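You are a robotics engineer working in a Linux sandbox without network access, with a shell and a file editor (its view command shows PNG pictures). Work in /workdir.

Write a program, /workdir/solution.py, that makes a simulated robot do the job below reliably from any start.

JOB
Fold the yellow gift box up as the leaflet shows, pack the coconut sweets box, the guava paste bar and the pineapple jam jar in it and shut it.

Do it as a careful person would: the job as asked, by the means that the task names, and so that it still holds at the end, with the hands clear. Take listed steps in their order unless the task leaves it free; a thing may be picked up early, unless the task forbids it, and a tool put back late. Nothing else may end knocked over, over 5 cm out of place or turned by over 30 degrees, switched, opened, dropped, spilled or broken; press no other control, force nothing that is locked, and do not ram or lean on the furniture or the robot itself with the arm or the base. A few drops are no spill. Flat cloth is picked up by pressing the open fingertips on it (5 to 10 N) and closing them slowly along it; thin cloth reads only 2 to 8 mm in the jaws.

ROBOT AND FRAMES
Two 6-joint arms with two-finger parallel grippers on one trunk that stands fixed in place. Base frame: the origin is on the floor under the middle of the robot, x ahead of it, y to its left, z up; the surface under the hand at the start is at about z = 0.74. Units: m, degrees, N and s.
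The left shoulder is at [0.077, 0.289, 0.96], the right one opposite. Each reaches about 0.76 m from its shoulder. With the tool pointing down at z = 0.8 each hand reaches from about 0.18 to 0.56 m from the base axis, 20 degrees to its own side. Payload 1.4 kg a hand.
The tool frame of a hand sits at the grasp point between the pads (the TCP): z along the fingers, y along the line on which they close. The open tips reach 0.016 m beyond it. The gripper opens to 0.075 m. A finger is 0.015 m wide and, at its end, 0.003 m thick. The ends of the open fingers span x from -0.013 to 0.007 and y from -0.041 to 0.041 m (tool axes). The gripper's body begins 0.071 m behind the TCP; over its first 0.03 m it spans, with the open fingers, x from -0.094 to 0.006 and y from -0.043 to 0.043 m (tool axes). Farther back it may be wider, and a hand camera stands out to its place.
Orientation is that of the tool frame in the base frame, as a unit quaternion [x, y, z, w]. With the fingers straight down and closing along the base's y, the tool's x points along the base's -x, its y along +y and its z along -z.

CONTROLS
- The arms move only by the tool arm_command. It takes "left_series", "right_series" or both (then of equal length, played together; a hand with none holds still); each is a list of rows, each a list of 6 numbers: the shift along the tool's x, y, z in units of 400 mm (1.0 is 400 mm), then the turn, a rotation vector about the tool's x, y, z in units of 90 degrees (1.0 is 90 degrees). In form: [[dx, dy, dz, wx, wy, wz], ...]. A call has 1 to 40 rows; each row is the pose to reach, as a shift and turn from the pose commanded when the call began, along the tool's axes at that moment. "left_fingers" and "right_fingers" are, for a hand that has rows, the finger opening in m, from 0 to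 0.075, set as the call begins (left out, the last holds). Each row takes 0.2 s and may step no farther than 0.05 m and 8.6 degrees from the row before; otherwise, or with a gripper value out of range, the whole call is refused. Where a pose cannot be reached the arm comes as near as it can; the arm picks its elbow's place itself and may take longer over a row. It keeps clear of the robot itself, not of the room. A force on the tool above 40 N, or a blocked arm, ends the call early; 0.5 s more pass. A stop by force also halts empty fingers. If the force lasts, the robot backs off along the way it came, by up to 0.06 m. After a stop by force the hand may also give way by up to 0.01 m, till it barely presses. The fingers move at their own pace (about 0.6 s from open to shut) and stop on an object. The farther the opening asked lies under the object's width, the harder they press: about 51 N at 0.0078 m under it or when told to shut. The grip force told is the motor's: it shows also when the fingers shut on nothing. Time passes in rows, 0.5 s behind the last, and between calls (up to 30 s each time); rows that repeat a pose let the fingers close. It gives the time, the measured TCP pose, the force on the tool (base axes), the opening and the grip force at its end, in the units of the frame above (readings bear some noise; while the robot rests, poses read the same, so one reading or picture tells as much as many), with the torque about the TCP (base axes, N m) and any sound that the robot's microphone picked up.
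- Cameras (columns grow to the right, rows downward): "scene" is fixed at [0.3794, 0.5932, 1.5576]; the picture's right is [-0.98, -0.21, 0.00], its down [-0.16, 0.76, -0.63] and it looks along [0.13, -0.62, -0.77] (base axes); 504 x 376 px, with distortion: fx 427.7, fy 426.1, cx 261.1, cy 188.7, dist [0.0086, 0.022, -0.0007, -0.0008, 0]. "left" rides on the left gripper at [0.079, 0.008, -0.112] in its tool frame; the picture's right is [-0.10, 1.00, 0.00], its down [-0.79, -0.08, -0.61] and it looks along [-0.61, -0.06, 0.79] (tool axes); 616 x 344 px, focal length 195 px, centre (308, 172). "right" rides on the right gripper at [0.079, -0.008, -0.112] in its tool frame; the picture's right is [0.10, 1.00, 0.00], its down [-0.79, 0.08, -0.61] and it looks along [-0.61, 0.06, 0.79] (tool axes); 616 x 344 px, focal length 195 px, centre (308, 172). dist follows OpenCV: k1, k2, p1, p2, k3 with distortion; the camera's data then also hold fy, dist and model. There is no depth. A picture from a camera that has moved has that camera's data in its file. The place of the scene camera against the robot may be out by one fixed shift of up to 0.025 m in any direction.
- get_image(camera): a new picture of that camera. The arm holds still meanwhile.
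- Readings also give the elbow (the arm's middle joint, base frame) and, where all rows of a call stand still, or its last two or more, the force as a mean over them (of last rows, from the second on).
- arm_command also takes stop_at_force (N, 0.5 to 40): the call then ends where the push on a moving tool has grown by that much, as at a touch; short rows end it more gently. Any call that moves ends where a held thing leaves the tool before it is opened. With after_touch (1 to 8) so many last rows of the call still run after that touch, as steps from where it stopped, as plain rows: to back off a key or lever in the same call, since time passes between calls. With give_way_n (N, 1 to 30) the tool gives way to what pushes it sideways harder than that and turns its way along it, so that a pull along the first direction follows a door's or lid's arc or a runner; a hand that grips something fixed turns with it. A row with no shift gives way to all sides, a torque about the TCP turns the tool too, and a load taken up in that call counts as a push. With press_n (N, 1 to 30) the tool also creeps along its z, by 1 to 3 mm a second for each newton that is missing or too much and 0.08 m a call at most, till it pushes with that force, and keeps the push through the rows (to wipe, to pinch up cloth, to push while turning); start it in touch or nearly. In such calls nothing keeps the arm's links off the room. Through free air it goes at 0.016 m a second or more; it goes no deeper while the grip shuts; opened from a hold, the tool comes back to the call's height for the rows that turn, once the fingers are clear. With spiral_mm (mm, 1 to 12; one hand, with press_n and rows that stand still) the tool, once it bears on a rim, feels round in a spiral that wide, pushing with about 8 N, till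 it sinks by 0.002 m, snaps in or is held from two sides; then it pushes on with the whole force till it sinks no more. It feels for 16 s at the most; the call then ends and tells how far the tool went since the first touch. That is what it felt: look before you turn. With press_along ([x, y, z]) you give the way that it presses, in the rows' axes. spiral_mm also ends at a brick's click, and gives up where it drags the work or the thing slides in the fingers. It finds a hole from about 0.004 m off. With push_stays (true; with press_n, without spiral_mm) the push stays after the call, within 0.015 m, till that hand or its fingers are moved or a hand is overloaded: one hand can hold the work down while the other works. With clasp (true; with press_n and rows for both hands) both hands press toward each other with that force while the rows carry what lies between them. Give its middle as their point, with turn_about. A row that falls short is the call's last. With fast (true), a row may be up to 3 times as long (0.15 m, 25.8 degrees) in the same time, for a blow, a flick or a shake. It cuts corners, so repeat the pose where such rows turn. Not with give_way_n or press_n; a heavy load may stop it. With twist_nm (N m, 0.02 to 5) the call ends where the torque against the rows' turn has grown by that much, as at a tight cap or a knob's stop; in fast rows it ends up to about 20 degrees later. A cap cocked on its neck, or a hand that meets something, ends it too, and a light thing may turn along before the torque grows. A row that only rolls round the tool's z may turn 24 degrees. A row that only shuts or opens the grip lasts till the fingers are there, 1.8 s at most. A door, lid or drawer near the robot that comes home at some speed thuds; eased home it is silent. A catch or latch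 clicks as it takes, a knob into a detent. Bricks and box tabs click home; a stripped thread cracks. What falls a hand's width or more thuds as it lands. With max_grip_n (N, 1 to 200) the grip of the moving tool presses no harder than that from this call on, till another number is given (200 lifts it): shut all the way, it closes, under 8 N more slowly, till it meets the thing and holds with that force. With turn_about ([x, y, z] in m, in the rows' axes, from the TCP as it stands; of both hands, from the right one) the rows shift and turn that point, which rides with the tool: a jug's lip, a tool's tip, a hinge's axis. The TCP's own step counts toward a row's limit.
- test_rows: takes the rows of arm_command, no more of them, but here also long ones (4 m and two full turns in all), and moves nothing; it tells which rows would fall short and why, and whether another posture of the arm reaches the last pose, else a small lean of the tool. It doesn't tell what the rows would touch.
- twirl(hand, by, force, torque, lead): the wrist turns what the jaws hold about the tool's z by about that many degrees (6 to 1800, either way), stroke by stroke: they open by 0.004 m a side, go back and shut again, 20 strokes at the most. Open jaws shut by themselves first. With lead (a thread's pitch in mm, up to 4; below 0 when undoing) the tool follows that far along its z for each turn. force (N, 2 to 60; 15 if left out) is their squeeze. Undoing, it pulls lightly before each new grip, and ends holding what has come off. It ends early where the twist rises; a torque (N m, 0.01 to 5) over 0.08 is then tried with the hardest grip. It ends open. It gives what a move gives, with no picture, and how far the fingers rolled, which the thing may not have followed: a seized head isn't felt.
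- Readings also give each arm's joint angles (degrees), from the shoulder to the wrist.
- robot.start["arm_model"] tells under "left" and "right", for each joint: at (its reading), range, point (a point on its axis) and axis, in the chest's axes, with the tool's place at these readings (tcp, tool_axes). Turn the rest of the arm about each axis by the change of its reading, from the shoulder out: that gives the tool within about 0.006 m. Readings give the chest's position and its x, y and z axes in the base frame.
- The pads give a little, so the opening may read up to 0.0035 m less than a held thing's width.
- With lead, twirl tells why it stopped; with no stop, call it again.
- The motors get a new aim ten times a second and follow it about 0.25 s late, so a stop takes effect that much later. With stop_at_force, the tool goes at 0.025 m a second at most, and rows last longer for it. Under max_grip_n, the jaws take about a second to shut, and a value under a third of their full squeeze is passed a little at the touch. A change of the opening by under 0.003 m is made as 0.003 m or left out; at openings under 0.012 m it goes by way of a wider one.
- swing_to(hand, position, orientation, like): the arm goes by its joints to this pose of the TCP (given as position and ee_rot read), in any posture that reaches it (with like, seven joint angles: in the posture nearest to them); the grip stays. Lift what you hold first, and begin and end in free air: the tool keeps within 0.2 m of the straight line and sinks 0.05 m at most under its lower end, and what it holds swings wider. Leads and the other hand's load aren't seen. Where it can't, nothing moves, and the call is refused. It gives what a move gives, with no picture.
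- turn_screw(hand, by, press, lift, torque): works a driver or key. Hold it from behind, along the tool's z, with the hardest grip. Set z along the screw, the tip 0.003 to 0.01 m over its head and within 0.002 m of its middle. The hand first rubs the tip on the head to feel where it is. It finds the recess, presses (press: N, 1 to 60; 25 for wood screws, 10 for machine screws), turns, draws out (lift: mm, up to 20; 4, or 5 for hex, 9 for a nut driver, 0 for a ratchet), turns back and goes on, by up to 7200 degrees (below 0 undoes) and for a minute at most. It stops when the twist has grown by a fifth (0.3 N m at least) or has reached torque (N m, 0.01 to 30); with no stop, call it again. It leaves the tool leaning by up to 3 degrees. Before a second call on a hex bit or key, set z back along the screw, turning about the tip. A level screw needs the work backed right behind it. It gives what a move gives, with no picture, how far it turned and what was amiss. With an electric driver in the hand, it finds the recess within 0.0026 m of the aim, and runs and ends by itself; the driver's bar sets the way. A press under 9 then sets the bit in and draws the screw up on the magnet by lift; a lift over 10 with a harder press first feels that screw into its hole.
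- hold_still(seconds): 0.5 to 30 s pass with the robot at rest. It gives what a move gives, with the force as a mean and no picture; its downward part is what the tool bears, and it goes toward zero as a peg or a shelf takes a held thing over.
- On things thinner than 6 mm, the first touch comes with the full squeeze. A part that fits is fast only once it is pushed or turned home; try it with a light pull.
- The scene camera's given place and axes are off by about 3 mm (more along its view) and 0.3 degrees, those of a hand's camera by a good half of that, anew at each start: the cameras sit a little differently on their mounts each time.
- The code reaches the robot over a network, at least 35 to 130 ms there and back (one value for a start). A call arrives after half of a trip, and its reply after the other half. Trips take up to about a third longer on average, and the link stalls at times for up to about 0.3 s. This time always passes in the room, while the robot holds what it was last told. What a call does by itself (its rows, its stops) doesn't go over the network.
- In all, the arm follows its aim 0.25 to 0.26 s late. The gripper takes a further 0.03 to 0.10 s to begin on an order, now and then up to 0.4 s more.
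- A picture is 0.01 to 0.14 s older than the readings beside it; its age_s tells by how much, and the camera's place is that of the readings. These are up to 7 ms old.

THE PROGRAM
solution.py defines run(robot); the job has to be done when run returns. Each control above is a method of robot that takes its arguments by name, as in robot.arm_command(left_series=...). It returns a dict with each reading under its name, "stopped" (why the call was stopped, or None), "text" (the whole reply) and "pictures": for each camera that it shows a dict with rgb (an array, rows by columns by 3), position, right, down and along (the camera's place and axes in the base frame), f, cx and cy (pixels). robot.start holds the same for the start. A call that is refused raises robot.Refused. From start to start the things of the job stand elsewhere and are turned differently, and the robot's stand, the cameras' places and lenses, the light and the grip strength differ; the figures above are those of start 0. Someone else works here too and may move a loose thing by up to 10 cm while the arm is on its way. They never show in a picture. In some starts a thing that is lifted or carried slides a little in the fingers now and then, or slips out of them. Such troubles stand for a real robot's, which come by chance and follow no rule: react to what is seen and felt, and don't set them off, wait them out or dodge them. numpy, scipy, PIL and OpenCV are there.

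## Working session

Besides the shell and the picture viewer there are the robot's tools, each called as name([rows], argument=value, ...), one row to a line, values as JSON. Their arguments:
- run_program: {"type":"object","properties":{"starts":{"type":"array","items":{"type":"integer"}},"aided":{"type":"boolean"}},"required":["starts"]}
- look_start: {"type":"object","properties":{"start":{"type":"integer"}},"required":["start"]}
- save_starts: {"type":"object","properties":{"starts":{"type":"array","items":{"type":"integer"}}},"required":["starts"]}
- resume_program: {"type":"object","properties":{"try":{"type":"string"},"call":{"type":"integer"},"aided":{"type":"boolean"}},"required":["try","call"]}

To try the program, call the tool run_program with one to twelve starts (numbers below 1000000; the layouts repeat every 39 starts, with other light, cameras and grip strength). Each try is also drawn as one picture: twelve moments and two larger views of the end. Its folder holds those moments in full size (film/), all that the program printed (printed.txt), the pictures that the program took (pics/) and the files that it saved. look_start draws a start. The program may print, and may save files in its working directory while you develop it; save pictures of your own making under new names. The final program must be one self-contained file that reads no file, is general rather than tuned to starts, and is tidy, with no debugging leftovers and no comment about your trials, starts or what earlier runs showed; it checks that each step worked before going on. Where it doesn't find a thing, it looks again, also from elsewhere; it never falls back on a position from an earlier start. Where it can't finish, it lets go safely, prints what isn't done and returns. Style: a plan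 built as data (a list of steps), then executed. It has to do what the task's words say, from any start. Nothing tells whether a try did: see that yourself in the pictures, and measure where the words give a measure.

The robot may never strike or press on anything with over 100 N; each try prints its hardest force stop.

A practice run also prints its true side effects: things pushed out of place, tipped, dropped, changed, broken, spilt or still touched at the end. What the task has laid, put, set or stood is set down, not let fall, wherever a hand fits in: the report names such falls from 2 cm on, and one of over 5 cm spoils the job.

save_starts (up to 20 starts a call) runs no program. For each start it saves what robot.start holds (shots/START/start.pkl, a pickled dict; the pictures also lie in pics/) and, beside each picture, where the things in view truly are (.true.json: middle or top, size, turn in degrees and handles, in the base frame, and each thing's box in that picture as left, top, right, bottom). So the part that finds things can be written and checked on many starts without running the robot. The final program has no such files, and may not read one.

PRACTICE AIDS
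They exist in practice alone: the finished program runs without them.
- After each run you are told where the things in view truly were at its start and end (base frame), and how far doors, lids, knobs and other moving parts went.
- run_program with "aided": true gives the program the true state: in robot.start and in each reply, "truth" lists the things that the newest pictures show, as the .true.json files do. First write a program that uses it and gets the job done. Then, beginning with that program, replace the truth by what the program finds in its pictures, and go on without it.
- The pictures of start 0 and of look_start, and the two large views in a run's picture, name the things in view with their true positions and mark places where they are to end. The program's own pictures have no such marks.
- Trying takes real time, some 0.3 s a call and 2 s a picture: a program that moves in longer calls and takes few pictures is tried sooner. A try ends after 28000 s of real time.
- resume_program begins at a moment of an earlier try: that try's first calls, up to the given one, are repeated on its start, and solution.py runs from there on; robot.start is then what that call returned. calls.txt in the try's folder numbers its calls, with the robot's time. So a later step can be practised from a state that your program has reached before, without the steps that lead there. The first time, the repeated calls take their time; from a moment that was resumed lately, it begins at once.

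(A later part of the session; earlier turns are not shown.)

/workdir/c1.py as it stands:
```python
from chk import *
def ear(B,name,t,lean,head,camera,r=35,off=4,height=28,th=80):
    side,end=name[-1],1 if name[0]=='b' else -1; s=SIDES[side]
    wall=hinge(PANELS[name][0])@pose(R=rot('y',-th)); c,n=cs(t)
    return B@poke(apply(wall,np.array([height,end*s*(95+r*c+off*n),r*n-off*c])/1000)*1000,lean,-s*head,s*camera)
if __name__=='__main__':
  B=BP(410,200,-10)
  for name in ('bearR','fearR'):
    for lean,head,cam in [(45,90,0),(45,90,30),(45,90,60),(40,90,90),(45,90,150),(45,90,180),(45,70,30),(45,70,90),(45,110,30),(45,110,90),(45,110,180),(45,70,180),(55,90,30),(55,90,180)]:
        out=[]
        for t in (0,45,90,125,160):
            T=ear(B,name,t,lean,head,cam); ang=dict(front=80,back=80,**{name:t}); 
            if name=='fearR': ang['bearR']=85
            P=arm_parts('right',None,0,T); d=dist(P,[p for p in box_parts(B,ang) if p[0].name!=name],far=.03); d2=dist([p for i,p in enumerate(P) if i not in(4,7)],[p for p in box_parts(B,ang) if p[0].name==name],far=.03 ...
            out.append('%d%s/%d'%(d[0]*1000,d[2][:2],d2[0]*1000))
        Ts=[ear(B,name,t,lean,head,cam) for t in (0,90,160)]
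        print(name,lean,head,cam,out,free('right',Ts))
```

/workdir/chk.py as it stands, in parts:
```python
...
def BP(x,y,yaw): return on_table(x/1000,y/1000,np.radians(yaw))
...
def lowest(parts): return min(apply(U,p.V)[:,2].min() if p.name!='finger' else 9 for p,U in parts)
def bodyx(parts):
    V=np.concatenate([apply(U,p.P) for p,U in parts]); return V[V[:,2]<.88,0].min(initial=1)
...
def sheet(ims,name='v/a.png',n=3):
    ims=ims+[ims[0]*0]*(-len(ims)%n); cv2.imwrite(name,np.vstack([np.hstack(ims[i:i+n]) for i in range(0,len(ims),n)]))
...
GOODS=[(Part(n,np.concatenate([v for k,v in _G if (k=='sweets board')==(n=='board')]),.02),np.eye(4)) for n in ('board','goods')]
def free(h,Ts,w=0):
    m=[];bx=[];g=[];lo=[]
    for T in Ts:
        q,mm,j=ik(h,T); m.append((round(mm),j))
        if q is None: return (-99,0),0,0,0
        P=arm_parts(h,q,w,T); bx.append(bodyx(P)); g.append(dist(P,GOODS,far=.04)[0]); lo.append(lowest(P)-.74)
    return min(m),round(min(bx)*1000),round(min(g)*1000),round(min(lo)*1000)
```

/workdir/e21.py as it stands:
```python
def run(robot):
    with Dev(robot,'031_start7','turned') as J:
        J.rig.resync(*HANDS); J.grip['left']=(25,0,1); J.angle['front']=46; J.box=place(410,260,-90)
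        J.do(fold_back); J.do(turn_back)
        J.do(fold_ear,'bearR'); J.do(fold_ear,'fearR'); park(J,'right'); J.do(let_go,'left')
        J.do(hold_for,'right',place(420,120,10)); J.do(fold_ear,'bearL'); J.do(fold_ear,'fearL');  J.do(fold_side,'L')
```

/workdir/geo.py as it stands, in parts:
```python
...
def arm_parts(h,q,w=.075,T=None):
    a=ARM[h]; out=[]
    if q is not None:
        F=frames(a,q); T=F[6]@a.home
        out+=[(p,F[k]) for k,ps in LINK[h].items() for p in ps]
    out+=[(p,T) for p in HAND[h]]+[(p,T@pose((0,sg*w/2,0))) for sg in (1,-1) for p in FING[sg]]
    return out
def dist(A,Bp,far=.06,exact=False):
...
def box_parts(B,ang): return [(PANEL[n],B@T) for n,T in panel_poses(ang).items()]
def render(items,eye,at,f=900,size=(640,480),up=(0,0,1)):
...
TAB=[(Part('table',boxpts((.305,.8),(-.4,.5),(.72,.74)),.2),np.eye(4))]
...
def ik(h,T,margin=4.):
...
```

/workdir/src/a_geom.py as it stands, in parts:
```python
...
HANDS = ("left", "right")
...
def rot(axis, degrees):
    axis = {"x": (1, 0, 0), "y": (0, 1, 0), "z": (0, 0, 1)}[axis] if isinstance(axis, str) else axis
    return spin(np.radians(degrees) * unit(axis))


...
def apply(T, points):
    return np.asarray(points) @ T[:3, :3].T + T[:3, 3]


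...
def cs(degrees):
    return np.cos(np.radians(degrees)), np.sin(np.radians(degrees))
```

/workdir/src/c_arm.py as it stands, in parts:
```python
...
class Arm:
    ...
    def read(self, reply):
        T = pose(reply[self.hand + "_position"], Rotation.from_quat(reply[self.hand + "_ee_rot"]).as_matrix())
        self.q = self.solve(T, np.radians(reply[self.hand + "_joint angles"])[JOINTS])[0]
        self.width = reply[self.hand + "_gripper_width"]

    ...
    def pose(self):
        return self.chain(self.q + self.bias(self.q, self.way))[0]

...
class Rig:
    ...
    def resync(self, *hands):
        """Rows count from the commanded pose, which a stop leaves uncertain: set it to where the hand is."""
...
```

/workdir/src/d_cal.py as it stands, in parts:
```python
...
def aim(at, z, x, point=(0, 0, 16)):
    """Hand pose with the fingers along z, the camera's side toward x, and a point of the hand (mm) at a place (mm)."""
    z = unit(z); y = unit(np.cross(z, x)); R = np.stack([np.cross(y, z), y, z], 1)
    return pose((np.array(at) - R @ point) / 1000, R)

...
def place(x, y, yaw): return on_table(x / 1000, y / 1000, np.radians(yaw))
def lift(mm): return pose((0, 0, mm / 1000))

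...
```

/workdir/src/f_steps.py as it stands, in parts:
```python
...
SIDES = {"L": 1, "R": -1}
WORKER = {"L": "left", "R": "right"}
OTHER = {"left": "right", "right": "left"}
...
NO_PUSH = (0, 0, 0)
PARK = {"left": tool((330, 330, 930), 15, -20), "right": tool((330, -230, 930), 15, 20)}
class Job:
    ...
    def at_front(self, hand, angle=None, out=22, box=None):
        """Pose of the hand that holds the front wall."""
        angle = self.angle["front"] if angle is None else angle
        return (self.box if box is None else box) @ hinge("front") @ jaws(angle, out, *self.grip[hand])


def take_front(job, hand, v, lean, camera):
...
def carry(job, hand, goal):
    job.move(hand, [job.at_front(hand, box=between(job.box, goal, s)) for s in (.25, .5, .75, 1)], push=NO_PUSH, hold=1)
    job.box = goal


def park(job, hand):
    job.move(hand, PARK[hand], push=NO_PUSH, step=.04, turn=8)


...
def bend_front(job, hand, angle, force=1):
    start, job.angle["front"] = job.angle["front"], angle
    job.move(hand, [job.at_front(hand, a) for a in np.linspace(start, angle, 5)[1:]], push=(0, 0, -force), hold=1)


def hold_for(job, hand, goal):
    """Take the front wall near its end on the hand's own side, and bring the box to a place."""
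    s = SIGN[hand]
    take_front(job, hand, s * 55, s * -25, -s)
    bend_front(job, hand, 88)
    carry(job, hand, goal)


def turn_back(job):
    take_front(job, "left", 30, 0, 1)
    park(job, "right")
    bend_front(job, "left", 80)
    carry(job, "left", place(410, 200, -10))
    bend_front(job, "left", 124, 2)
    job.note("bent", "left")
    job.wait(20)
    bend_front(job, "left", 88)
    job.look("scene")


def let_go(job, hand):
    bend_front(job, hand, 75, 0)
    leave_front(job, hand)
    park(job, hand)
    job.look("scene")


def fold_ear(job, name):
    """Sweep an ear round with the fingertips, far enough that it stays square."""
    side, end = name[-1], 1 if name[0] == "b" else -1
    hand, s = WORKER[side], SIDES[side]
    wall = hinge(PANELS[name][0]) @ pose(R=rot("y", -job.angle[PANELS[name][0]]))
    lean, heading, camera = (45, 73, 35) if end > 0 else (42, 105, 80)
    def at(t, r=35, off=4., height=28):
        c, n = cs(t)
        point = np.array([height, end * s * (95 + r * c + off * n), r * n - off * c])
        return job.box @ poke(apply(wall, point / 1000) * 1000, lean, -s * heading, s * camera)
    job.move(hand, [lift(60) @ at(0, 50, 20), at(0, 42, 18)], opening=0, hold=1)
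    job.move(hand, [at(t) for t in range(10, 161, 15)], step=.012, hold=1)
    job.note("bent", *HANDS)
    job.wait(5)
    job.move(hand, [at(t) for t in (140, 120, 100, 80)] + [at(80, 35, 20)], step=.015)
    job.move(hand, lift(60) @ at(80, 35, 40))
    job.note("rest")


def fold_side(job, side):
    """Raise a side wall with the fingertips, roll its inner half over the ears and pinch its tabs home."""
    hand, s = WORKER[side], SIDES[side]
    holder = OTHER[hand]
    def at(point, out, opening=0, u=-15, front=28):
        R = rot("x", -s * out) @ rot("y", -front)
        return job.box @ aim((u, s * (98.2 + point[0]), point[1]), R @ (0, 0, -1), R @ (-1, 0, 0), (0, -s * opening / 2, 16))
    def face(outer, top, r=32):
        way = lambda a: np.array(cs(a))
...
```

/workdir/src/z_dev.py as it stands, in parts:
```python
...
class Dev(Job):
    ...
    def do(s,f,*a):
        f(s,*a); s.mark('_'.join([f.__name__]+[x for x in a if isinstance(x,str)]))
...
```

```bash
cd /workdir && cat > plan.py <<'E'
"""offline rating of steps: rate_step(setup, step, *args)"""
from chk import *
class Paper(Job):
    def __init__(s,box,angle,grip={},at={}):
        s.box=box; s.angle=dict(angle); s.grip=dict(grip); s.T=dict(PARK); s.w={h:0 for h in HANDS}; s.states=[]; s.rig=s
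        for h in grip: s.T[h]=s.at_front(h)
        s.T.update(at)
    def move(s,hand=None,path=None,opening=None,left=None,right=None,fingers={},**k):
        P={h:p for h,p in (('left',left),('right',right),(hand,path)) if p is not None}
        P={h:[p] if isinstance(p,np.ndarray) else list(p) for h,p in P.items()}
        if opening is not None: s.w[hand]=opening/1000
        s.w.update(fingers)
        for i in range(max(map(len,P.values()),default=0)):
            for h,p in P.items(): s.T[h]=p[min(i,len(p)-1)]
            s.states.append((dict(s.T),dict(s.w),s.box,dict(s.angle)))
        return True
    def note(s,*a): pass
    def look(s,*a): pass
    def wait(s,*a): pass
    def report(s,every=1,boxes=False,show=None,eye=(-.1,-.5,.45)):
        m={h:(99,) for h in HANDS}; arms=(40,); bx=1; g=40; wall=0; cache={}; hit=(30,); low=1
        for k,(T,w,B,ang) in list(enumerate(s.states))[::every]:
            P={}
            for h in HANDS:
                key=(h,T[h].tobytes(),w[h])
                if key not in cache:
                    q,mm,j=ik(h,T[h]); cache[key]=p=arm_parts(h,q,w[h],T[h]); m[h]=min(m[h],(round(mm),'J%d@%d'%(j,k)))
                    bx=min(bx,bodyx(p)); g=min(g,dist(p,GOODS,far=.04)[0]*1000); wall=min(wall,min(apply(U,x.V)[:,1].min() for x,U in p)); low=min(low,lowest(p))
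                    if boxes:
                        d=dist([x for x in p if x[0].name!='finger'],box_parts(B,ang),far=.03); hit=min(hit,(round(d[0]*1000),h[0],d[1],d[2],k))
                P[h]=cache[key]
            d=dist(P['left'],P['right'],far=.04); arms=min(arms,(round(d[0]*1000),d[1],d[2],k))
        return 'L%s R%s arms%s bx%d goods%d wall%d low%d'%(m['left'],m['right'],arms,bx*1000,g,wall*1000,(low-.74)*1000)+(' box%s'%(hit,) if boxes else '')
    def draw(s,ks,eye=(-.1,-.5,.45),f=800):
        ims=[]
        for k in ks:
            T,w,B,ang=s.states[k]; at=B[:3,3]+[0,0,.07]
            ims.append(render([(TAB,(200,200,200)),(box_parts(B,ang),(40,190,240))]+[(arm_parts(h,ik(h,T[h])[0],w[h],T[h]),(150,110,110) if h=='left' else (110,150,110)) for h in HANDS],at+B[:3,:3]@eye,at,f=f,size=(500,380)))
        sheet(ims,n=2)
E
cat > c2.py <<'E'
from plan import *
A=dict(front=88,back=79)
for grip in ((-30,0,1),(-55,0,1),(-55,-15,1),(-40,-15,1)):
  for B in ((410,200,-10),(430,170,-20)):
    J=Paper(place(*B),A,{'left':grip}); fold_ear(J,'bearR'); fold_ear(J,'fearR'); print(grip,B,J.report(3))
for B in ((420,120,30),(440,120,30),(430,100,40),(450,140,35),(430,80,30)):
    J=Paper(place(*B),A,{'right':(55,25,1)}); fold_ear(J,'bearL'); fold_ear(J,'fearL'); print(B,J.report(3))
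    J=Paper(place(*B),A,{'right':(55,25,1)}); fold_side(J,'L'); print('   side',J.report(2))
E
time python3 c2.py
```

```text
(-30, 0, 1) (410, 200, -10) L(35, 'J6@0') R(29, 'J6@0') arms(-12, 'camera', 'body', 30) bx290 goods40 wall-316 low50
(-30, 0, 1) (430, 170, -20) L(41, 'J6@0') R(36, 'J6@0') arms(-12, 'camera', 'body', 30) bx284 goods40 wall-317 low50
(-55, 0, 1) (410, 200, -10) L(40, 'J6@0') R(29, 'J6@0') arms(6, 'camera', 'body', 30) bx290 goods40 wall-316 low50
(-55, 0, 1) (430, 170, -20) L(45, 'J6@0') R(36, 'J6@0') arms(6, 'camera', 'body', 30) bx284 goods40 wall-317 low50
(-55, -15, 1) (410, 200, -10) L(48, 'J6@0') R(29, 'J6@0') arms(40,) bx290 goods40 wall-316 low50
(-55, -15, 1) (430, 170, -20) L(49, 'J4@0') R(36, 'J6@0') arms(40,) bx284 goods40 wall-317 low50
(-40, -15, 1) (410, 200, -10) L(46, 'J6@0') R(29, 'J6@0') arms(32, 'camera', 'body', 30) bx290 goods40 wall-316 low50
(-40, -15, 1) (430, 170, -20) L(51, 'J4@0') R(36, 'J6@0') arms(32, 'camera', 'body', 30) bx284 goods40 wall-317 low50
(420, 120, 30) L(4, 'J6@0') R(40, 'J6@0') arms(27, 'body', 'finger', 12) bx247 goods40 wall-313 low50
   side L(2, 'J3@4') R(40, 'J6@4') arms(25, 'finger', 'finger', 12) bx120 goods40 wall-316 low17
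(440, 120, 30) L(5, 'J6@0') R(39, 'J6@0') arms(27, 'body', 'finger', 12) bx267 goods40 wall-314 low50
   side L(6, 'J3@4') R(39, 'J6@4') arms(25, 'finger', 'finger', 12) bx140 goods40 wall-316 low17
(430, 100, 40) L(11, 'J3@18') R(25, 'J6@0') arms(27, 'body', 'finger', 12) bx219 goods40 wall-315 low50
   side L(-26, 'J4@2') R(24, 'J6@0') arms(25, 'finger', 'finger', 12) bx102 goods40 wall-319 low17
(450, 140, 35) L(8, 'J6@0') R(28, 'J4@0') arms(27, 'body', 'finger', 12) bx258 goods40 wall-313 low50
   side L(4, 'J3@2') R(28, 'J4@4') arms(25, 'finger', 'finger', 12) bx135 goods40 wall-316 low17
(430, 80, 30) L(13, 'J6@0') R(35, 'J6@0') arms(27, 'body', 'finger', 12) bx257 goods40 wall-316 low50
   side L(1, 'J3@0') R(35, 'J6@4') arms(25, 'finger', 'finger', 12) bx130 goods40 wall-318 low17
real	0m1.967s
user	0m2.058s
sys	0m0.059s
```

```bash
cd /workdir && cat > c2.py <<'E'
from plan import *
import itertools
A=dict(front=88,back=79)
def score(J):
    m=99
    for T,w,B,a in J.states[::3]+J.states[-1:]:
        for h in HANDS:
            q,mm,j=ik(h,T[h]); m=min(m,mm)
            if m<8: return m
    return m
def blankclear(B,ang): return dist(box_parts(B,ang),GOODS,far=.04)[0]*1000
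for name,f,ang in (('earsL',lambda J:(fold_ear(J,'bearL'),fold_ear(J,'fearL')),{}),('sideL',lambda J:fold_side(J,'L'),{})):
    R=[]
    for B in itertools.product((400,440,480),(60,100,140,180),(-20,0,20,40,55)):
        J=Paper(place(*B),A,{'right':(55,25,1)}); f(J); R.append((score(J),B,J))
    R.sort(key=lambda r:-r[0])
    for m,B,J in R[:7]: print(name,B,round(blankclear(place(*B),A)),J.report(2))
R=[]
for B in itertools.product((400,440,480),(160,200,240),(-40,-20,0,20)):
    J=Paper(place(*B),A,{'left':(-55,-25,-1)}); fold_side(J,'R'); R.append((score(J),B,J))
R.sort(key=lambda r:-r[0])
for m,B,J in R[:9]: print('sideR',B,round(blankclear(place(*B),A)),J.report(2))
E
time python3 c2.py
```

```text
earsL (480, 100, 40) -3 L(22, 'J3@18') R(17, 'J4@0') arms(27, 'body', 'finger', 12) bx249 goods40 wall-315 low49
earsL (480, 60, 40) -3 L(24, 'J3@18') R(17, 'J6@0') arms(27, 'body', 'finger', 12) bx249 goods40 wall-318 low49
earsL (440, 60, 40) -3 L(15, 'J3@18') R(20, 'J6@0') arms(27, 'body', 'finger', 12) bx209 goods40 wall-318 low49
earsL (440, 100, 40) -3 L(13, 'J3@18') R(24, 'J6@0') arms(27, 'body', 'finger', 12) bx209 goods40 wall-315 low49
earsL (440, 140, 40) 36 L(13, 'J3@18') R(25, 'J4@0') arms(27, 'body', 'finger', 12) bx209 goods40 wall-313 low49
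earsL (400, 60, 40) -3 L(8, 'J3@18') R(23, 'J6@0') arms(27, 'body', 'finger', 12) bx169 goods40 wall-317 low49
earsL (480, 180, 40) 40 L(7, 'J6@0') R(-99, 'J0@0') arms(27, 'body', 'finger', 12) bx249 goods40 wall-21 low49
sideL (480, 60, 0) -3 L(40, 'J5@0') R(54, 'J3@0') arms(25, 'finger', 'finger', 12) bx307 goods40 wall-316 low17
sideL (440, 60, 0) -3 L(39, 'J5@0') R(46, 'J3@0') arms(25, 'finger', 'finger', 12) bx267 goods40 wall-315 low17
sideL (480, 100, 0) -3 L(38, 'J5@0') R(57, 'J4@4') arms(25, 'finger', 'finger', 12) bx307 goods40 wall-314 low17
sideL (440, 100, 0) -3 L(38, 'J5@0') R(54, 'J3@0') arms(25, 'finger', 'finger', 12) bx267 goods40 wall-314 low17
sideL (480, 140, 0) 22 L(37, 'J5@0') R(52, 'J4@4') arms(25, 'finger', 'finger', 12) bx307 goods40 wall-312 low17
sideL (400, 100, 0) -1 L(36, 'J3@8') R(47, 'J3@0') arms(25, 'finger', 'finger', 12) bx227 goods40 wall-313 low17
sideL (440, 140, 0) 30 L(37, 'J5@0') R(59, 'J4@4') arms(25, 'finger', 'finger', 12) bx267 goods40 wall-312 low17
sideR (480, 160, 0) 40 L(33, 'J3@0') R(40, 'J3@10') arms(25, 'finger', 'finger', 12) bx307 goods3 wall-326 low17
sideR (480, 160, 20) 40 L(26, 'J3@0') R(36, 'J3@10') arms(25, 'finger', 'finger', 12) bx300 goods-2 wall-326 low17
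sideR (440, 200, 0) 40 L(25, 'J3@0') R(35, 'J3@10') arms(25, 'finger', 'finger', 12) bx267 goods31 wall-323 low17
sideR (440, 160, 0) 40 L(24, 'J3@0') R(42, 'J3@0') arms(25, 'finger', 'finger', 12) bx267 goods8 wall-325 low17
sideR (440, 160, 20) 40 L(17, 'J3@0') R(45, 'J5@0') arms(25, 'finger', 'finger', 12) bx260 goods5 wall-326 low17
sideR (400, 200, 0) 40 L(16, 'J3@0') R(36, 'J3@0') arms(25, 'finger', 'finger', 12) bx227 goods35 wall-322 low17
sideR (480, 200, 0) 40 L(28, 'J6@0') R(11, 'J3@10') arms(25, 'finger', 'finger', 12) bx307 goods27 wall-324 low17
sideR (440, 200, 20) 40 L(15, 'J3@0') R(35, 'J3@10') arms(25, 'finger', 'finger', 12) bx260 goods27 wall-324 low17
sideR (400, 160, 0) 40 L(15, 'J3@0') R(33, 'J3@0') arms(25, 'finger', 'finger', 12) bx227 goods13 wall-325 low17
real	0m5.273s
user	0m5.621s
sys	0m0.120s
```

```bash
cd /workdir && cat > c3.py <<'E'
from c1 import *
import itertools
R=[]
for yaw in (0,15):
  B=BP(450,155,yaw); name='bearL'
  for lean,head,cam in itertools.product((42,50),(45,60,73),(50,65,80,95)):
        Ts=[ear(B,name,t,lean,head,cam) for t in (0,45,90,125,160)]; f=free('left',Ts[::2])
        if f[0][0]<12 or f[3]<25: continue
        out=[];mn=99
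        for t,T in zip((0,45,90,125,160),Ts):
            ang=dict(front=88,back=79,**{name:t})
            P=arm_parts('left',None,0,T); d=dist(P,[p for p in box_parts(B,ang) if p[0].name!=name],far=.03); d2=dist([p for i,p in enumerate(P) if i not in(4,7)],[p for p in box_parts(B,ang) if p[0].name==name],far=.03)
            out.append('%d%s/%d'%(d[0]*1000,d[2][:2],d2[0]*1000)); mn=min(mn,d[0]*1000+(t==160)*5,d2[0]*1000+(t==160)*5)
        R.append((mn,yaw,lean,head,cam,out,f))
for r in sorted(R,key=lambda r:-r[0])[:10]: print(*r[1:])
E
python3 c3.py
```

```text
15 50 60 80 ['16wi/19', '25ba/19', '22fe/26', '24fr/28', '11ba/20'] ((32, 3), 340, 40, 49)
0 50 60 80 ['16wi/19', '25ba/19', '22fe/26', '24fr/28', '11ba/20'] ((16, 6), 370, 40, 49)
15 50 60 65 ['20wi/19', '25ba/19', '20fe/26', '15fr/28', '10ba/19'] ((19, 6), 324, 40, 44)
15 42 45 80 ['14wi/21', '24ba/19', '19fe/23', '20fr/28', '11ba/22'] ((31, 3), 342, 40, 55)
0 42 45 80 ['14wi/21', '24ba/19', '19fe/23', '20fr/28', '11ba/22'] ((21, 6), 366, 40, 55)
15 42 45 65 ['17wi/21', '22fe/19', '18fe/23', '14fr/28', '10ba/21'] ((22, 6), 328, 40, 53)
15 42 60 65 ['13wi/20', '24ba/20', '27fe/26', '21fr/26', '10ba/17'] ((18, 6), 339, 40, 55)
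0 50 45 80 ['18wi/21', '22fe/18', '12fe/23', '13fr/30', '11ba/25'] ((23, 6), 351, 40, 44)
15 50 45 80 ['18wi/21', '22fe/18', '12fe/23', '13fr/30', '11ba/25'] ((25, 3), 317, 40, 44)
0 50 45 95 ['13wi/21', '25ou/18', '14fe/23', '12fe/30', '12ba/24'] ((38, 6), 367, 40, 49)
```

```bash
cd /workdir && sed -i 's/(45, 73, 35) if end/(46, 55, 82) if end/; s/take_front(job, "left", 30, 0, 1)/take_front(job, "left", 55, -15, 1)/' src/f_steps.py && sed -i "s/place(420,120,10)/place(450,155,5)/" e21.py && ./t e21.py G
```

```text
resume 031_start7 55
FAIL Trouble("the left arm can't reach [0.444 0.368 0.837] [-20.  77.  30. 104.  57. -38.]")
    651 run J.do(fold_back); J.do(turn_back)
    645 do f(s,*a); s.mark('_'.join([f.__name__]+[x for x in a if isinstance(x,str)]))
    487 turn_back take_front(job, "left", 55, -15, 1)
    417 take_front job.move(hand, [lift(25) @ T @ pose((0, 0, -.06)), T @ pose((0, 0, -.045))], opening=30, hold=1)
```

```bash
cd /workdir && cat > c2.py <<'E'
from plan import *
for v,lean in ((55,0),(45,-5),(40,-8),(60,5),(70,10)):
    J=Paper(place(388,255,-90),dict(front=44,back=79)); take_front(J,'left',v,lean,1); a=J.report()
    J=Paper(place(410,200,-10),dict(front=88,back=79),{'left':(-v,lean,1)}); fold_ear(J,'bearR'); fold_ear(J,'fearR'); print(v,lean,a[:16],J.report(2))
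E
python3 c2.py
```

```text
55 0 L(1, 'J4@0') R(3 L(40, 'J6@0') R(56, 'J5@36') arms(6, 'camera', 'body', 30) bx272 goods40 wall-315 low54
45 -5 L(-7, 'J4@0') R( L(41, 'J6@0') R(56, 'J5@36') arms(11, 'camera', 'body', 30) bx272 goods40 wall-315 low54
40 -8 L(-13, 'J4@0') R L(42, 'J6@0') R(56, 'J5@36') arms(14, 'camera', 'body', 30) bx272 goods40 wall-315 low54
60 5 L(11, 'J4@0') R( L(38, 'J6@0') R(56, 'J5@36') arms(-4, 'camera', 'body', 30) bx272 goods40 wall-315 low54
70 10 L(20, 'J4@0') R( L(36, 'J6@0') R(56, 'J5@36') arms(-2, 'camera', 'body', 10) bx272 goods40 wall-315 low54
```

```bash
cd /workdir && sed -i 's/take_front(job, "left", 55, -15, 1)/take_front(job, "left", -20, 0, 1)/' src/f_steps.py && cat > e21.py <<'E'
def run(robot):
    with Dev(robot,'031_start7','turned') as J:
        J.rig.resync(*HANDS); J.grip['left']=(25,0,1); J.angle['front']=46; J.box=place(410,260,-90)
        J.do(fold_back); J.do(turn_back); J.do(let_go,'left'); J.do(hold_for,'left',place(440,190,0))
        J.do(fold_ear,'bearR'); J.do(fold_ear,'fearR'); park(J,'right'); let_go(J,'left')
        J.do(hold_for,'right',place(450,155,5)); J.do(fold_ear,'bearL'); J.do(fold_ear,'fearL');  J.do(fold_side,'L')
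E
./t e21.py G
```

```text
resume 031_start7 55
FAIL Trouble("the left arm can't reach [0.362 0.303 0.841] [ -14.   28.  108.   64.   54. -119.]")
    653 run J.do(hold_for,'right',place(450,155,5)); J.do(fold_ear,'bearL'); J.do(fold_ear,'fearL');  J.do(fold_side,'L')
    645 do f(s,*a); s.mark('_'.join([f.__name__]+[x for x in a if isinstance(x,str)]))
    515 fold_ear job.move(hand, [lift(60) @ at(0, 50, 20), at(0, 42, 18)], opening=0, hold=1)
```

```bash
cd /workdir && sed -i 's/else (42, 105, 80)/else (42, 105, 100)/' src/f_steps.py && ./t e21.py G
```

```text
resume 031_start7 55
dry ok
```

resume_program(try="031_start7", call=55, aided=true)

```text
start 7: the program ran to its end; ended at 350 s after 101 calls; force stops 0; side effects: sweets box front is still touched; sweets box left inner is still touched; picture: runs/040_start7/film.png
truly, at the start (base frame, m): yellow gift box middle [0.481, 0.098, 0.741], turned -84.0 degrees; coconut sweets box middle [0.59, -0.188, 0.765], turned -86.0 degrees; yellow gift box inside top [0.485, 0.099, 0.743], turned -84.0 degrees; guava paste bar middle [0.505, -0.188, 0.762], turned -86.0 degrees; pineapple jam jar middle [0.423, -0.189, 0.769], turned -89.0 degrees; yellow gift box front wall middle [0.399, 0.09, 0.741], turned to 0.0 degrees (shut 90.0, open 0.0); yellow gift box left front ear middle [0.389, 0.209, 0.741], turned to -0.0 degrees (shut 90.0, open 0.0); yellow gift box right front ear middle [0.412, -0.029, 0.741], turned to -0.0 degrees (shut 90.0, open 0.0); yellow gift box left outer wall middle [0.469, 0.222, 0.741], turned to -0.0 degrees (shut 90.0, open 0.0); yellow gift box left wall top middle [0.466, 0.25, 0.741], turned to 0.0 degrees (shut 90.0, open 0.0); sweets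 board middle [0.505, -0.188, 0.745], turned -89.0 degrees; yellow gift box left inner wall middle [0.463, 0.278, 0.741], turned to 0.0 degrees (shut 90.0, open 0.0); yellow gift box right inner wall middle [0.498, -0.082, 0.741], turned to 0.0 degrees (shut 90.0, open 0.0); yellow gift box right outer wall middle [0.493, -0.025, 0.741], turned to -0.0 degrees (shut 90.0, open 0.0); yellow gift box right wall top middle [0.496, -0.054, 0.741], turned to 0.0 degrees (shut 90.0, open 0.0); yellow gift box back wall middle [0.563, 0.106, 0.741], turned to -0.0 degrees (shut 90.0, open 0.0)
truly, at the end (base frame, m): yellow gift box middle [0.455, 0.152, 0.742], turned -85.0 degrees; coconut sweets box middle [0.59, -0.188, 0.765], turned -86.0 degrees; yellow gift box inside top [0.459, 0.152, 0.743], turned -85.0 degrees; yellow gift box left inner wall middle [0.446, 0.247, 0.801], turned to 69.1 degrees (shut 90.0, open 0.0); yellow gift box right front ear middle [0.431, 0.056, 0.767], turned to 92.7 degrees (shut 90.0, open 0.0); yellow gift box left wall top middle [0.444, 0.272, 0.792], turned to 32.0 degrees (shut 90.0, open 0.0); yellow gift box left front ear middle [0.414, 0.243, 0.767], turned to 91.2 degrees (shut 90.0, open 0.0); yellow gift box left outer wall middle [0.445, 0.261, 0.765], turned to 64.0 degrees (shut 90.0, open 0.0); yellow gift box front wall middle [0.398, 0.147, 0.767], turned to 87.5 degrees (shut 90.0, open 0.0); yellow gift box left back ear middle [0.486, 0.252, 0.773], turned to 86.4 degrees (shut 90.0, open 0.0); yellow gift box right outer wall middle [0.467, 0.029, 0.742], turned to 0.8 degrees (shut 90.0, open 0.0); yellow gift box right back ear middle [0.505, 0.057, 0.772], turned to 80.7 degrees (shut 90.0, open 0.0);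 yellow gift box left lid wing middle [0.529, 0.264, 0.846], turned to 0.4 degrees (shut 90.0, open 0.0); yellow gift box right wall top middle [0.469, 0.0, 0.742], turned to 0.9 degrees (shut 90.0, open 0.0); yellow gift box right inner wall middle [0.472, -0.028, 0.743], turned to 0.6 degrees (shut 90.0, open 0.0); yellow gift box back wall middle [0.519, 0.158, 0.766], turned to 72.5 degrees (shut 90.0, open 0.0)
truly, parts that move: yellow gift box front wall turns from 90 (shut) to 0 (open) degrees: 0 at the start, 0 to 120.9 on the way, 87.5 at the end; yellow gift box left front ear turns from 90 (shut) to 0 (open) degrees: -0 at the start, -0 to 156.5 on the way, 91.2 at the end; yellow gift box right front ear turns from 90 (shut) to 0 (open) degrees: -0 at the start, -0 to 159.4 on the way, 92.7 at the end; yellow gift box left outer wall turns from 90 (shut) to 0 (open) degrees: -0 at the start, -0 to 90.6 on the way, 64 at the end; yellow gift box left wall top turns from 90 (shut) to 0 (open) degrees: 0 at the start, 0 to 56.5 on the way, 32 at the end; yellow gift box left inner wall turns from 90 (shut) to 0 (open) degrees: 0 at the start, 0 to 107.8 on the way, 69.1 at the end; yellow gift box right inner wall turns from 90 (shut) to 0 (open) degrees: 0 at the start, 0 to 0.6 on the way, 0.6 at the end; yellow gift box right outer wall turns from 90 (shut) to 0 (open) degrees: -0 at the start, -0.3 to 2.5 on the way, 0.8 at the end
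1,-1,0)w2 box+3,-2,+0 front=87 back=70 lid=5 bearL=149 fearR=93 bearR=81
133 rest box+3,-2,+0 front=87 back=70 lid=5 bearL=87 fearR=93 bearR=81
MARK fold_ear_bearL 133
135 bent l(-38,69,26)e(4,5,-4)w0 r(-53,-59,24)e(4,-4,1)w2 box+9,-7,-1 front=87 back=70 fearL=156 bearL=87 fearR=93 bearR=81
138 rest box+8,-7,+0 front=87 back=70 fearL=91 bearL=87 fearR=93 bearR=81
MARK fold_ear_fearL 138
140 lifted l(-19,221,11)e(-4,-2,-1)w0 r(-68,-65,37)e(-3,-6,-8)w2 box-3,-9,+0 z18 t6 front=62 back=70 lid=5 fearL=91 bearL=87 fearR=93 bearR=81 outerR=2
142 lowered l(-14,190,4)e(1,0,-2)w0 r(-49,-55,26)e(8,0,3)w2 box+12,-2,-1 z3 t2 front=84 back=71 lid=5 fearL=91 bearL=87 outerL=9 topL=5 innerL=4 fearR=93 bearR=81
143 45 l(-16,158,67)e(-1,2,-3)w0 r(-52,-56,25)e(5,-1,2)w2 box+10,-3,-1 z3 t1 front=86 back=71 fearL=91 bearL=87 outerL=42 topL=8 innerL=6 fearR=93 bearR=81
144 (60, 25) l(-16,134,83)e(-1,2,-1)w0 box+8,-3,-1 z3 t1 front=86 back=71 fearL=91 bearL=87 outerL=62 topL=7 innerL=6 fearR=93 bearR=81
145 (75, 33) l(-14,111,87)e(1,2,0)w12 box+8,-4,-1 front=87 back=71 fearL=91 bearL=87 outerL=81 topL=6 innerL=5 fearR=93 bearR=81
146 (88, 42) l(-13,97,82)e(2,6,0)w24 box+8,-6,-1 front=87 back=71 lid=5 fearL=91 bearL=91 outerL=91 topL=11 innerL=9 fearR=93 bearR=81
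147 (90, 60) l(-13,90,79)e(2,3,2)w38 box+8,-6,-1 front=87 back=71 lid=5 fearL=91 bearL=94 outerL=91 topL=34 innerL=12 fearR=93 bearR=81
148 (90, 80) l(-13,88,69)e(2,-1,3)w52 box+8,-6,-1 front=87 back=71 lid=5 fearL=92 bearL=100 outerL=90 topL=56 innerL=13 fearR=93 bearR=81
149 (90, 100) l(-13,86,59)e(2,-1,5)w52 box+8,-6,-1 front=87 back=71 lid=5 fearL=92 bearL=100 outerL=91 topL=56 innerL=34 fearR=93 bearR=81
150 (90, 120) l(-11,85,50)e(4,-4,7)w52 box+8,-6,-1 front=87 back=71 lid=5 fearL=94 bearL=97 outerL=91 topL=43 innerL=67 fearR=93 bearR=81
151 down l(-2,80,37)e(13,-15,11)w52 box+8,-6,-1 front=87 back=71 lid=5 fearL=92 bearL=93 outerL=90 topL=35 innerL=88 fearR=93 bearR=81
152 shut l(-2,80,37)e(13,-15,11)w29 r(-54,-58,23)e(3,-3,-1)w2 box+7,-5,-1 front=87 back=72 lid=5 fearL=91 bearL=89 outerL=89 topL=25 innerL=108 fearR=93 bearR=81
153 open l(-1,80,35)e(14,-15,9)w31 r(-54,-58,23)e(3,-3,-1)w2 box+7,-5,+0 front=87 back=72 lid=5 fearL=91 bearL=89 outerL=89 topL=28 innerL=105 fearR=93 bearR=81
  ! 154 stopped in row 4 (left hand): the held thing left the tool; the commanded pose is now the  []
156 look left box+5,-3,+0 front=88 back=72 fearL=91 bearL=86 outerL=64 topL=32 innerL=69 fearR=93 bearR=81
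MARK fold_side_L 156
```

```bash
cd /workdir && head -24 runs/040_start7/printed.txt | cut -c1-170; python3 b8.py 040 "(148,150,151,152)" "(-.35,.3,.3)"; ls runs/040_start7/pics
```

```text
70 look right box+0,+1,+0 front=46 back=3 lid=3
78 bent l(-20,-3,0)e(-2,-3,-3)w0 r(5,2,53)e(3,2,10)w0 box+0,+2,+0 front=46 back=135 bearL=-2
85 look left box+0,+2,+0 front=46 back=79 lid=6
MARK fold_back 85
88 pinch l(-70,-23,16)e(2,-3,-2)w2 box+0,-1,+0 front=46 back=78 lid=6
92 bent l(-36,-21,19)e(8,-1,0)w2 box+13,-5,+0 front=121 back=57 lid=4
95 look scene box-3,+0,+0 front=88 back=61 lid=4
MARK turn_back 95
101 look scene box-1,-1,+0 front=71 back=64 lid=4
MARK let_go_left 101
104 pinch l(-65,54,19)e(-2,-1,-3)w2 box+0,+0,+0 front=71 back=64 lid=4
MARK hold_for_left 106
108 bent l(-55,58,23)e(2,3,-1)w2 r(54,-68,32)e(-1,-5,-2)w0 box+5,+6,+2 z2 t1 front=87 back=66 lid=4 bearR=139
111 rest box+7,+6,+1 z2 t1 front=87 back=66 lid=5 bearR=81
MARK fold_ear_bearR 111
113 bent l(-50,59,23)e(7,4,0)w2 r(-37,-68,26)e(5,-5,-4)w0 box+11,+6,+1 z2 t1 front=86 back=67 lid=5 fearR=159 bearR=81
116 rest box+10,+5,+1 z2 t1 front=86 back=67 lid=5 fearR=93 bearR=81
MARK fold_ear_fearR 116
123 look scene box+0,+2,-1 front=72 back=68 lid=5 fearR=93 bearR=81
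126 pinch r(-62,-55,23)e(1,0,1)w2 box+1,+0,+0 front=71 back=68 lid=5 fearR=93 bearR=81
MARK hold_for_right 128
130 bent l(47,64,28)e(-6,0,-5)w0 r(-56,-56,24)e(1,-1,0)w2 box+3,-2,+0 front=87 back=70 lid=5 bearL=149 fearR=93 bearR=81
133 rest box+3,-2,+0 front=87 back=70 lid=5 bearL=87 fearR=93 bearR=81
MARK fold_ear_bearL 133
148 [('l', 52, ('body', 'innerL')), ('r', 32, ('body', 'front'))]
150 [('l', 47, ('body', 'innerL')), ('r', 32, ('body', 'front'))]
151 [('l', 30, ('body', 'innerL')), ('r', 32, ('body', 'front'))]
152 [('l', 28, ('body', 'innerL')), ('r', 32, ('body', 'front'))]
077_scene.json
077_scene.png
095_right.json
095_right.png
114_left.json
114_left.png
126_scene.json
126_scene.png
132_scene.json
132_scene.png
158_scene.json
158_scene.png
195_left.json
195_left.png
```

View /workdir/v/a.png

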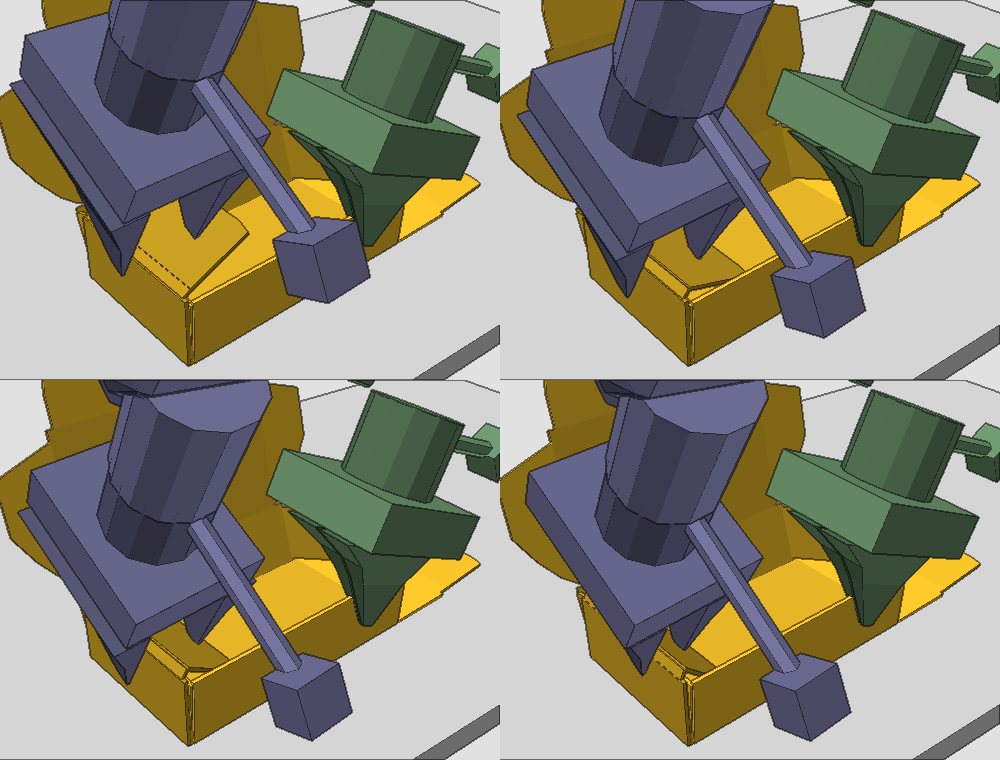

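```bash
cd /workdir
python3 - <<'E'
s=open('src/f_steps.py').read()
s=s.replace('''    bend_front(job, "left", 124, 2)
    job.note("bent", "left")
    job.wait(20)
    bend_front(job, "left", 88)
    job.look("scene")
''','')
s=s.replace('''    bend_front(job, hand, 75, 0)
''','''    bend_front(job, hand, 55, 0)
''')
s=s.replace('''    bend_front(job, hand, 88)
    carry(job, hand, goal)
''','''    bend_front(job, hand, 88)
    carry(job, hand, goal)
    job.move(hand, job.at_front(hand), push=(0, 0, -3), hold=1)
''')
i=s.index('def fold_side')
s=s[:i]+'''def at_side(job, side, point, out, opening=0, u=-15, front=28):
    """Hand pose at a side wall: the inner fingertip at a point (mm outward of the crease, and up), leaning outward."""
    s = SIDES[side]
    R = rot("x", -s * out) @ rot("y", -front)
    return job.box @ aim((u, s * (98.2 + point[0]), point[1]), R @ (0, 0, -1), R @ (-1, 0, 0), (0, -s * opening / 2, 16))


def inner_face(outer, rolled, r=30, off=1.5):
    """Point on the inner half of a side wall, as the outer half rises and the inner one rolls over."""
    way = lambda a: np.array(cs(a))
    return (0, 1.4) + 51.1 * way(outer) + 6.9 * way(outer + rolled / 2) + r * way(outer + rolled) + off * way(outer + rolled - 90)


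def raise_side(job, side):
    hand, s = WORKER[side], SIDES[side]
    holder = OTHER[hand]
    at = lambda point, opening=0: at_side(job, side, point, 45, opening)
    edge = job.box @ pose((0, -s * .2, 0))
    raised = lift(6) @ edge @ pose(R=rot("x", s * 7)) @ inv(edge) @ job.box
    job.rig.move(**{holder: job.at_front(holder, job.rest - 10, box=raised), hand: at((135, 70))}, fingers={hand: 0}, push={holder: NO_PUSH})
    job.move(hand, at((125, 12)), hold=1)
    job.note("lifted", *HANDS)
    job.move(hand, at((92, 6)), step=.012, hold=1)
    job.move(holder, job.at_front(holder), step=.01, push=(0, 0, -3), hold=1)
    job.move(hand, [at(108 * np.array(cs(a)) - (15, 18)) for a in (20, 35)] + [at(inner_face(a, 12, off=3.5)) for a in (45, 60)], step=.015)
    job.look(hand)
    for outer, rolled, opening in ((75, 12, 12), (90, 15, 24), (90, 40, 36), (90, 65, 46)):
        job.move(hand, at(inner_face(outer, rolled, off=2.5), opening), opening=opening, step=.012)
    job.note("up", *HANDS)


def roll_side(job, side, low=25):
    hand = WORKER[side]
    for rolled in (90, 105, 120, 135, 150, 165, 180):
        tip = inner_face(90, rolled)
        span = np.array([2.5, low]) - tip
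        out = np.degrees(np.arctan2(-span[1], span[0]))
        job.move(hand, at_side(job, side, tip, out, norm(span)), opening=norm(span), step=.008, max_grip_n=25)
        job.note((rolled, round(out), round(norm(span))), hand)
    job.move(hand, opening=0, hold=5)
    job.note("shut", *HANDS)
    job.move(hand, opening=22, hold=3)
    job.note("open", *HANDS)
'''
open('src/f_steps.py','w').write(s)
E
cat > e22.py <<'E'
def run(robot):
    with Dev(robot,'040_start7','fold_back') as J:
        J.angle.update(front=46,back=79); J.rest=50
        J.do(turn_back); J.do(let_go,'left'); J.do(hold_for,'left',place(440,190,0))
        J.do(fold_ear,'bearR'); J.do(fold_ear,'fearR'); park(J,'right'); let_go(J,'left')
        J.do(hold_for,'right',place(450,155,5)); J.do(fold_ear,'bearL'); J.do(fold_ear,'fearL');  J.do(raise_side,'L'); J.do(roll_side,'L')
E
./t e22.py G
```

```text
resume 040_start7 85
FAIL Trouble("the left arm can't reach [0.318 0.305 0.841] [ -17.  -12.  160.   12.   52. -121.]")
    659 run J.do(turn_back); J.do(let_go,'left'); J.do(hold_for,'left',place(440,190,0))
    653 do f(s,*a); s.mark('_'.join([f.__name__]+[x for x in a if isinstance(x,str)]))
    481 hold_for take_front(job, hand, s * 55, s * -25, -s)
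    417 take_front job.move(hand, [lift(25) @ T @ pose((0, 0, -.06)), T @ pose((0, 0, -.045))], opening=30, hold=1)
```

```bash
cd /workdir && cat > c2.py <<'E'
from plan import *
for B in ((440,190,0),(460,170,0),(480,170,0),(470,160,10),(460,170,15),(480,180,20)):
    o=[]
    for h,g in (('left',(-20,0,1)),('left',(55,-25,-1)),('right',(-55,25,1))):
        J=Paper(place(*B),dict(front=48,back=79)); take_front(J,h,*g); bend_front(J,h,88); r=J.report().split(' arms'); o.append(r[0].split(' R')[h=='right']+r[1][r[1].index(' bx'):][:6])
    print(B,o)
E
python3 c2.py
```

```text
(440, 190, 0) ["L(4, 'J6@0') bx219", "L(1, 'J3@1') bx218", "(50, 'J3@6') bx219"]
(460, 170, 0) ["L(3, 'J6@0') bx239", "L(6, 'J3@0') bx238", "(51, 'J3@6') bx239"]
(480, 170, 0) ["L(5, 'J6@0') bx259", "L(10, 'J3@0') bx258", "(44, 'J3@6') bx259"]
(470, 160, 10) ["L(-15, 'J6@0') bx248", "L(6, 'J3@0') bx235", "(45, 'J4@6') bx258"]
(460, 170, 15) ["L(-24, 'J6@0') bx236", "L(4, 'J3@0') bx221", "(42, 'J4@6') bx255"]
(480, 180, 20) ["L(-27, 'J6@0') bx255", "L(8, 'J3@0') bx238", "(20, 'J3@6') bx283"]
```

```bash
cd /workdir && cat > c2.py <<'E'
from plan import *
for B in ((388,255,-90),(400,220,-70),(410,200,-10)):
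  for g in ((20,0,1),(55,25,1),(55,45,1)):
    o=[]
    for a in (100,110,120,130,140,150):
        J=Paper(place(*B),dict(front=a,back=79),{'left':g}); T=J.at_front('left'); q,m,j=ik('left',T)
        d=dist([p for p in arm_parts('left',q,.003,T) if p[0].name!='finger'],box_parts(J.box,J.angle),far=.05); o.append('%d:m%d %d%s-%s'%(a,m,d[0]*1000,d[1][:3],d[2][:4]))
    print(B,g,o)
E
python3 c2.py
```

```text
(388, 255, -90) (20, 0, 1) ['100:m52 42bod-fron', '110:m50 36j5-tuck', '120:m46 -5j5-lid', '130:m40 -22j6-lid', '140:m32 -22j6-lid', '150:m20 -5j6-lid']
(388, 255, -90) (55, 25, 1) ['100:m25 33bod-fron', '110:m26 33bod-fron', '120:m30 -10j5-tuck', '130:m34 -19j6-lid', '140:m33 -21j6-lid', '150:m25 -3j6-lid']
(388, 255, -90) (55, 45, 1) ['100:m4 20bod-fear', '110:m6 20bod-fear', '120:m9 6j5-tuck', '130:m13 -1j6-wing', '140:m18 -18j6-wing', '150:m20 -10j6-wing']
(400, 220, -70) (20, 0, 1) ['100:m46 40j5-wing', '110:m38 1j5-lid', '120:m28 -28j5-lid', '130:m17 -21j6-lid', '140:m4 -22j6-lid', '150:m-10 -5j6-lid']
(400, 220, -70) (55, 25, 1) ['100:m34 32j5-tuck', '110:m42 -7j5-tuck', '120:m50 -13j5-lid', '130:m44 -19j6-lid', '140:m30 -21j6-lid', '150:m15 -3j6-lid']
(400, 220, -70) (55, 45, 1) ['100:m18 20bod-fear', '110:m26 6j5-tuck', '120:m35 -5j5-wing', '130:m30 -1j6-wing', '140:m26 -17j6-wing', '150:m23 -10j6-wing']
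(410, 200, -10) (20, 0, 1) ['100:m25 14j5-lid', '110:m26 -17j5-lid', '120:m14 -18j5-lid', '130:m-1 -21j6-lid', '140:m-19 -22j6-lid', '150:m-99 -7bod-back']
(410, 200, -10) (55, 25, 1) ['100:m6 14j5-lid', '110:m9 -2j5-lid', '120:m3 -13j5-lid', '130:m-12 -19j6-lid', '140:m-99 -3bod-back', '150:m-99 -14bod-back']
(410, 200, -10) (55, 45, 1) ['100:m-7 20bod-fear', '110:m-2 20bod-fear', '120:m-8 9j5-wing', '130:m-23 -1j6-wing', '140:m-99 -3bod-back', '150:m-99 -14bod-back']
```

```bash
cd /workdir && python3 - <<'E'
s=open('src/f_steps.py').read()
s=s.replace('''    bend_front(job, "left", 80)
''','''    bend_front(job, "left", 118, 2)
    job.note("bent", "left")
    job.wait(20)
    bend_front(job, "left", 80)
''').replace('bend_front(job, hand, 55, 0)','bend_front(job, hand, 70, 0)').replace('place(410, 200, -10))','place(440, 190, -12))')
open('src/f_steps.py','w').write(s)
E
sed -i 's/J.rest=50/J.rest=68/' e22.py; ./t e22.py G
```

```text
resume 040_start7 85
dry okcall 62 arms 7 ('j5', 'j5')
call 63 arms 7 ('j5', 'j5')
call 64 arms 7 ('j5', 'j5')
```

```bash
cd /workdir && sed -i 's/s \* 55, s \* -25, -s/s * 58, s * -31, -s/' src/f_steps.py; ./t e22.py G
```

```text
resume 040_start7 85
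FAIL Trouble("the left arm can't reach [0.376 0.303 0.848] [ -13.   11.  128.   38.   53. -122.]")
    662 run J.do(turn_back); J.do(let_go,'left'); J.do(hold_for,'left',place(440,190,0))
    656 do f(s,*a); s.mark('_'.join([f.__name__]+[x for x in a if isinstance(x,str)]))
    481 hold_for take_front(job, hand, s * 58, s * -31, -s)
    417 take_front job.move(hand, [lift(25) @ T @ pose((0, 0, -.06)), T @ pose((0, 0, -.045))], opening=30, hold=1)
```

```bash
cd /workdir && cat > c2.py <<'E'
from plan import *
A=dict(front=68,back=79)
for lean in (25,31):
  for B in ((450,155,5),(460,150,12),(480,160,10)):
    J=Paper(place(*B),A); take_front(J,'left',58,-lean,-1); print('takeL',lean,B,J.report())
  for B in ((440,190,0),(450,190,10),(460,180,5),(460,190,15)):
    J=Paper(place(*B),dict(A,front=88),{'left':(-58,-lean,-1)}); J.rest=68; raise_side(J,'R'); roll_side(J,'R'); print('sideR',lean,B,J.report())
  for B in ((450,155,5),(450,150,-10),(470,130,0)):
    J=Paper(place(*B),dict(A,front=88),{'right':(58,lean,1)}); J.rest=68; raise_side(J,'L'); roll_side(J,'L'); print('sideL',lean,B,J.report())
E
python3 c2.py
```

```text
takeL 25 (450, 155, 5) L(26, 'J3@1') R(35, 'J4@0') arms(40,) bx283 goods40 wall-330 low62
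takeL 25 (460, 150, 12) L(26, 'J3@1') R(35, 'J4@0') arms(40,) bx284 goods40 wall-330 low62
takeL 25 (480, 160, 10) L(31, 'J3@1') R(35, 'J4@0') arms(40,) bx307 goods40 wall-330 low62
sideR 25 (440, 190, 0) L(17, 'J3@0') R(13, 'J3@18') arms(22, 'j45', 'j5', 18) bx264 goods11 wall-324 low17
sideR 25 (450, 190, 10) L(13, 'J3@0') R(19, 'J3@18') arms(18, 'j5', 'j5', 18) bx271 goods7 wall-325 low17
sideR 25 (460, 180, 5) L(18, 'J3@0') R(17, 'J3@18') arms(20, 'j5', 'j5', 18) bx283 goods1 wall-325 low17
sideR 25 (460, 190, 15) L(14, 'J3@0') R(15, 'J3@18') arms(14, 'j5', 'j5', 18) bx276 goods3 wall-325 low17
sideL 25 (450, 155, 5) L(37, 'J5@0') R(54, 'J4@3') arms(12, 'j5', 'j5', 18) bx252 goods40 wall-311 low17
sideL 25 (450, 150, -10) L(36, 'J4@0') R(61, 'J4@3') arms(21, 'j45', 'j5', 18) bx272 goods40 wall-309 low17
sideL 25 (470, 130, 0) L(37, 'J5@0') R(56, 'J4@3') arms(15, 'j5', 'j5', 18) bx294 goods40 wall-312 low17
takeL 31 (450, 155, 5) L(25, 'J3@1') R(35, 'J4@0') arms(40,) bx283 goods40 wall-330 low59
takeL 31 (460, 150, 12) L(23, 'J3@1') R(35, 'J4@0') arms(40,) bx283 goods40 wall-330 low59
takeL 31 (480, 160, 10) L(29, 'J3@1') R(35, 'J4@0') arms(40,) bx306 goods40 wall-330 low59
sideR 31 (440, 190, 0) L(18, 'J3@0') R(13, 'J3@18') arms(22, 'body', 'j5', 18) bx262 goods11 wall-324 low17
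sideR 31 (450, 190, 10) L(13, 'J3@0') R(19, 'J3@18') arms(35, 'body', 'body', 18) bx267 goods7 wall-325 low17
sideR 31 (460, 180, 5) L(18, 'J3@0') R(17, 'J3@18') arms(32, 'body', 'j5', 18) bx279 goods1 wall-325 low17
sideR 31 (460, 190, 15) L(12, 'J3@0') R(15, 'J3@18') arms(35, 'body', 'body', 18) bx268 goods3 wall-325 low17
sideL 31 (450, 155, 5) L(37, 'J5@0') R(56, 'J3@0') arms(32, 'j5', 'j5', 18) bx252 goods40 wall-312 low17
sideL 31 (450, 150, -10) L(36, 'J4@0') R(60, 'J3@0') arms(35, 'body', 'body', 18) bx268 goods40 wall-311 low17
sideL 31 (470, 130, 0) L(37, 'J5@0') R(55, 'J3@0') arms(35, 'j5', 'j5', 18) bx292 goods40 wall-313 low17
```

```bash
cd /workdir && sed -i 's/s \* 58, s \* -31, -s/s * 58, s * -30, -s/' src/f_steps.py; cat > e22.py <<'E'
def run(robot):
    with Dev(robot,'040_start7','fold_back') as J:
        J.angle.update(front=46,back=79); J.rest=68
        J.do(turn_back); J.do(let_go,'left')
        J.do(hold_for,'right',place(450,155,5)); J.do(fold_ear,'bearL'); J.do(fold_ear,'fearL');  J.do(raise_side,'L'); J.do(roll_side,'L')
E
./t e22.py G
```

```text
resume 040_start7 85
dry ok
```

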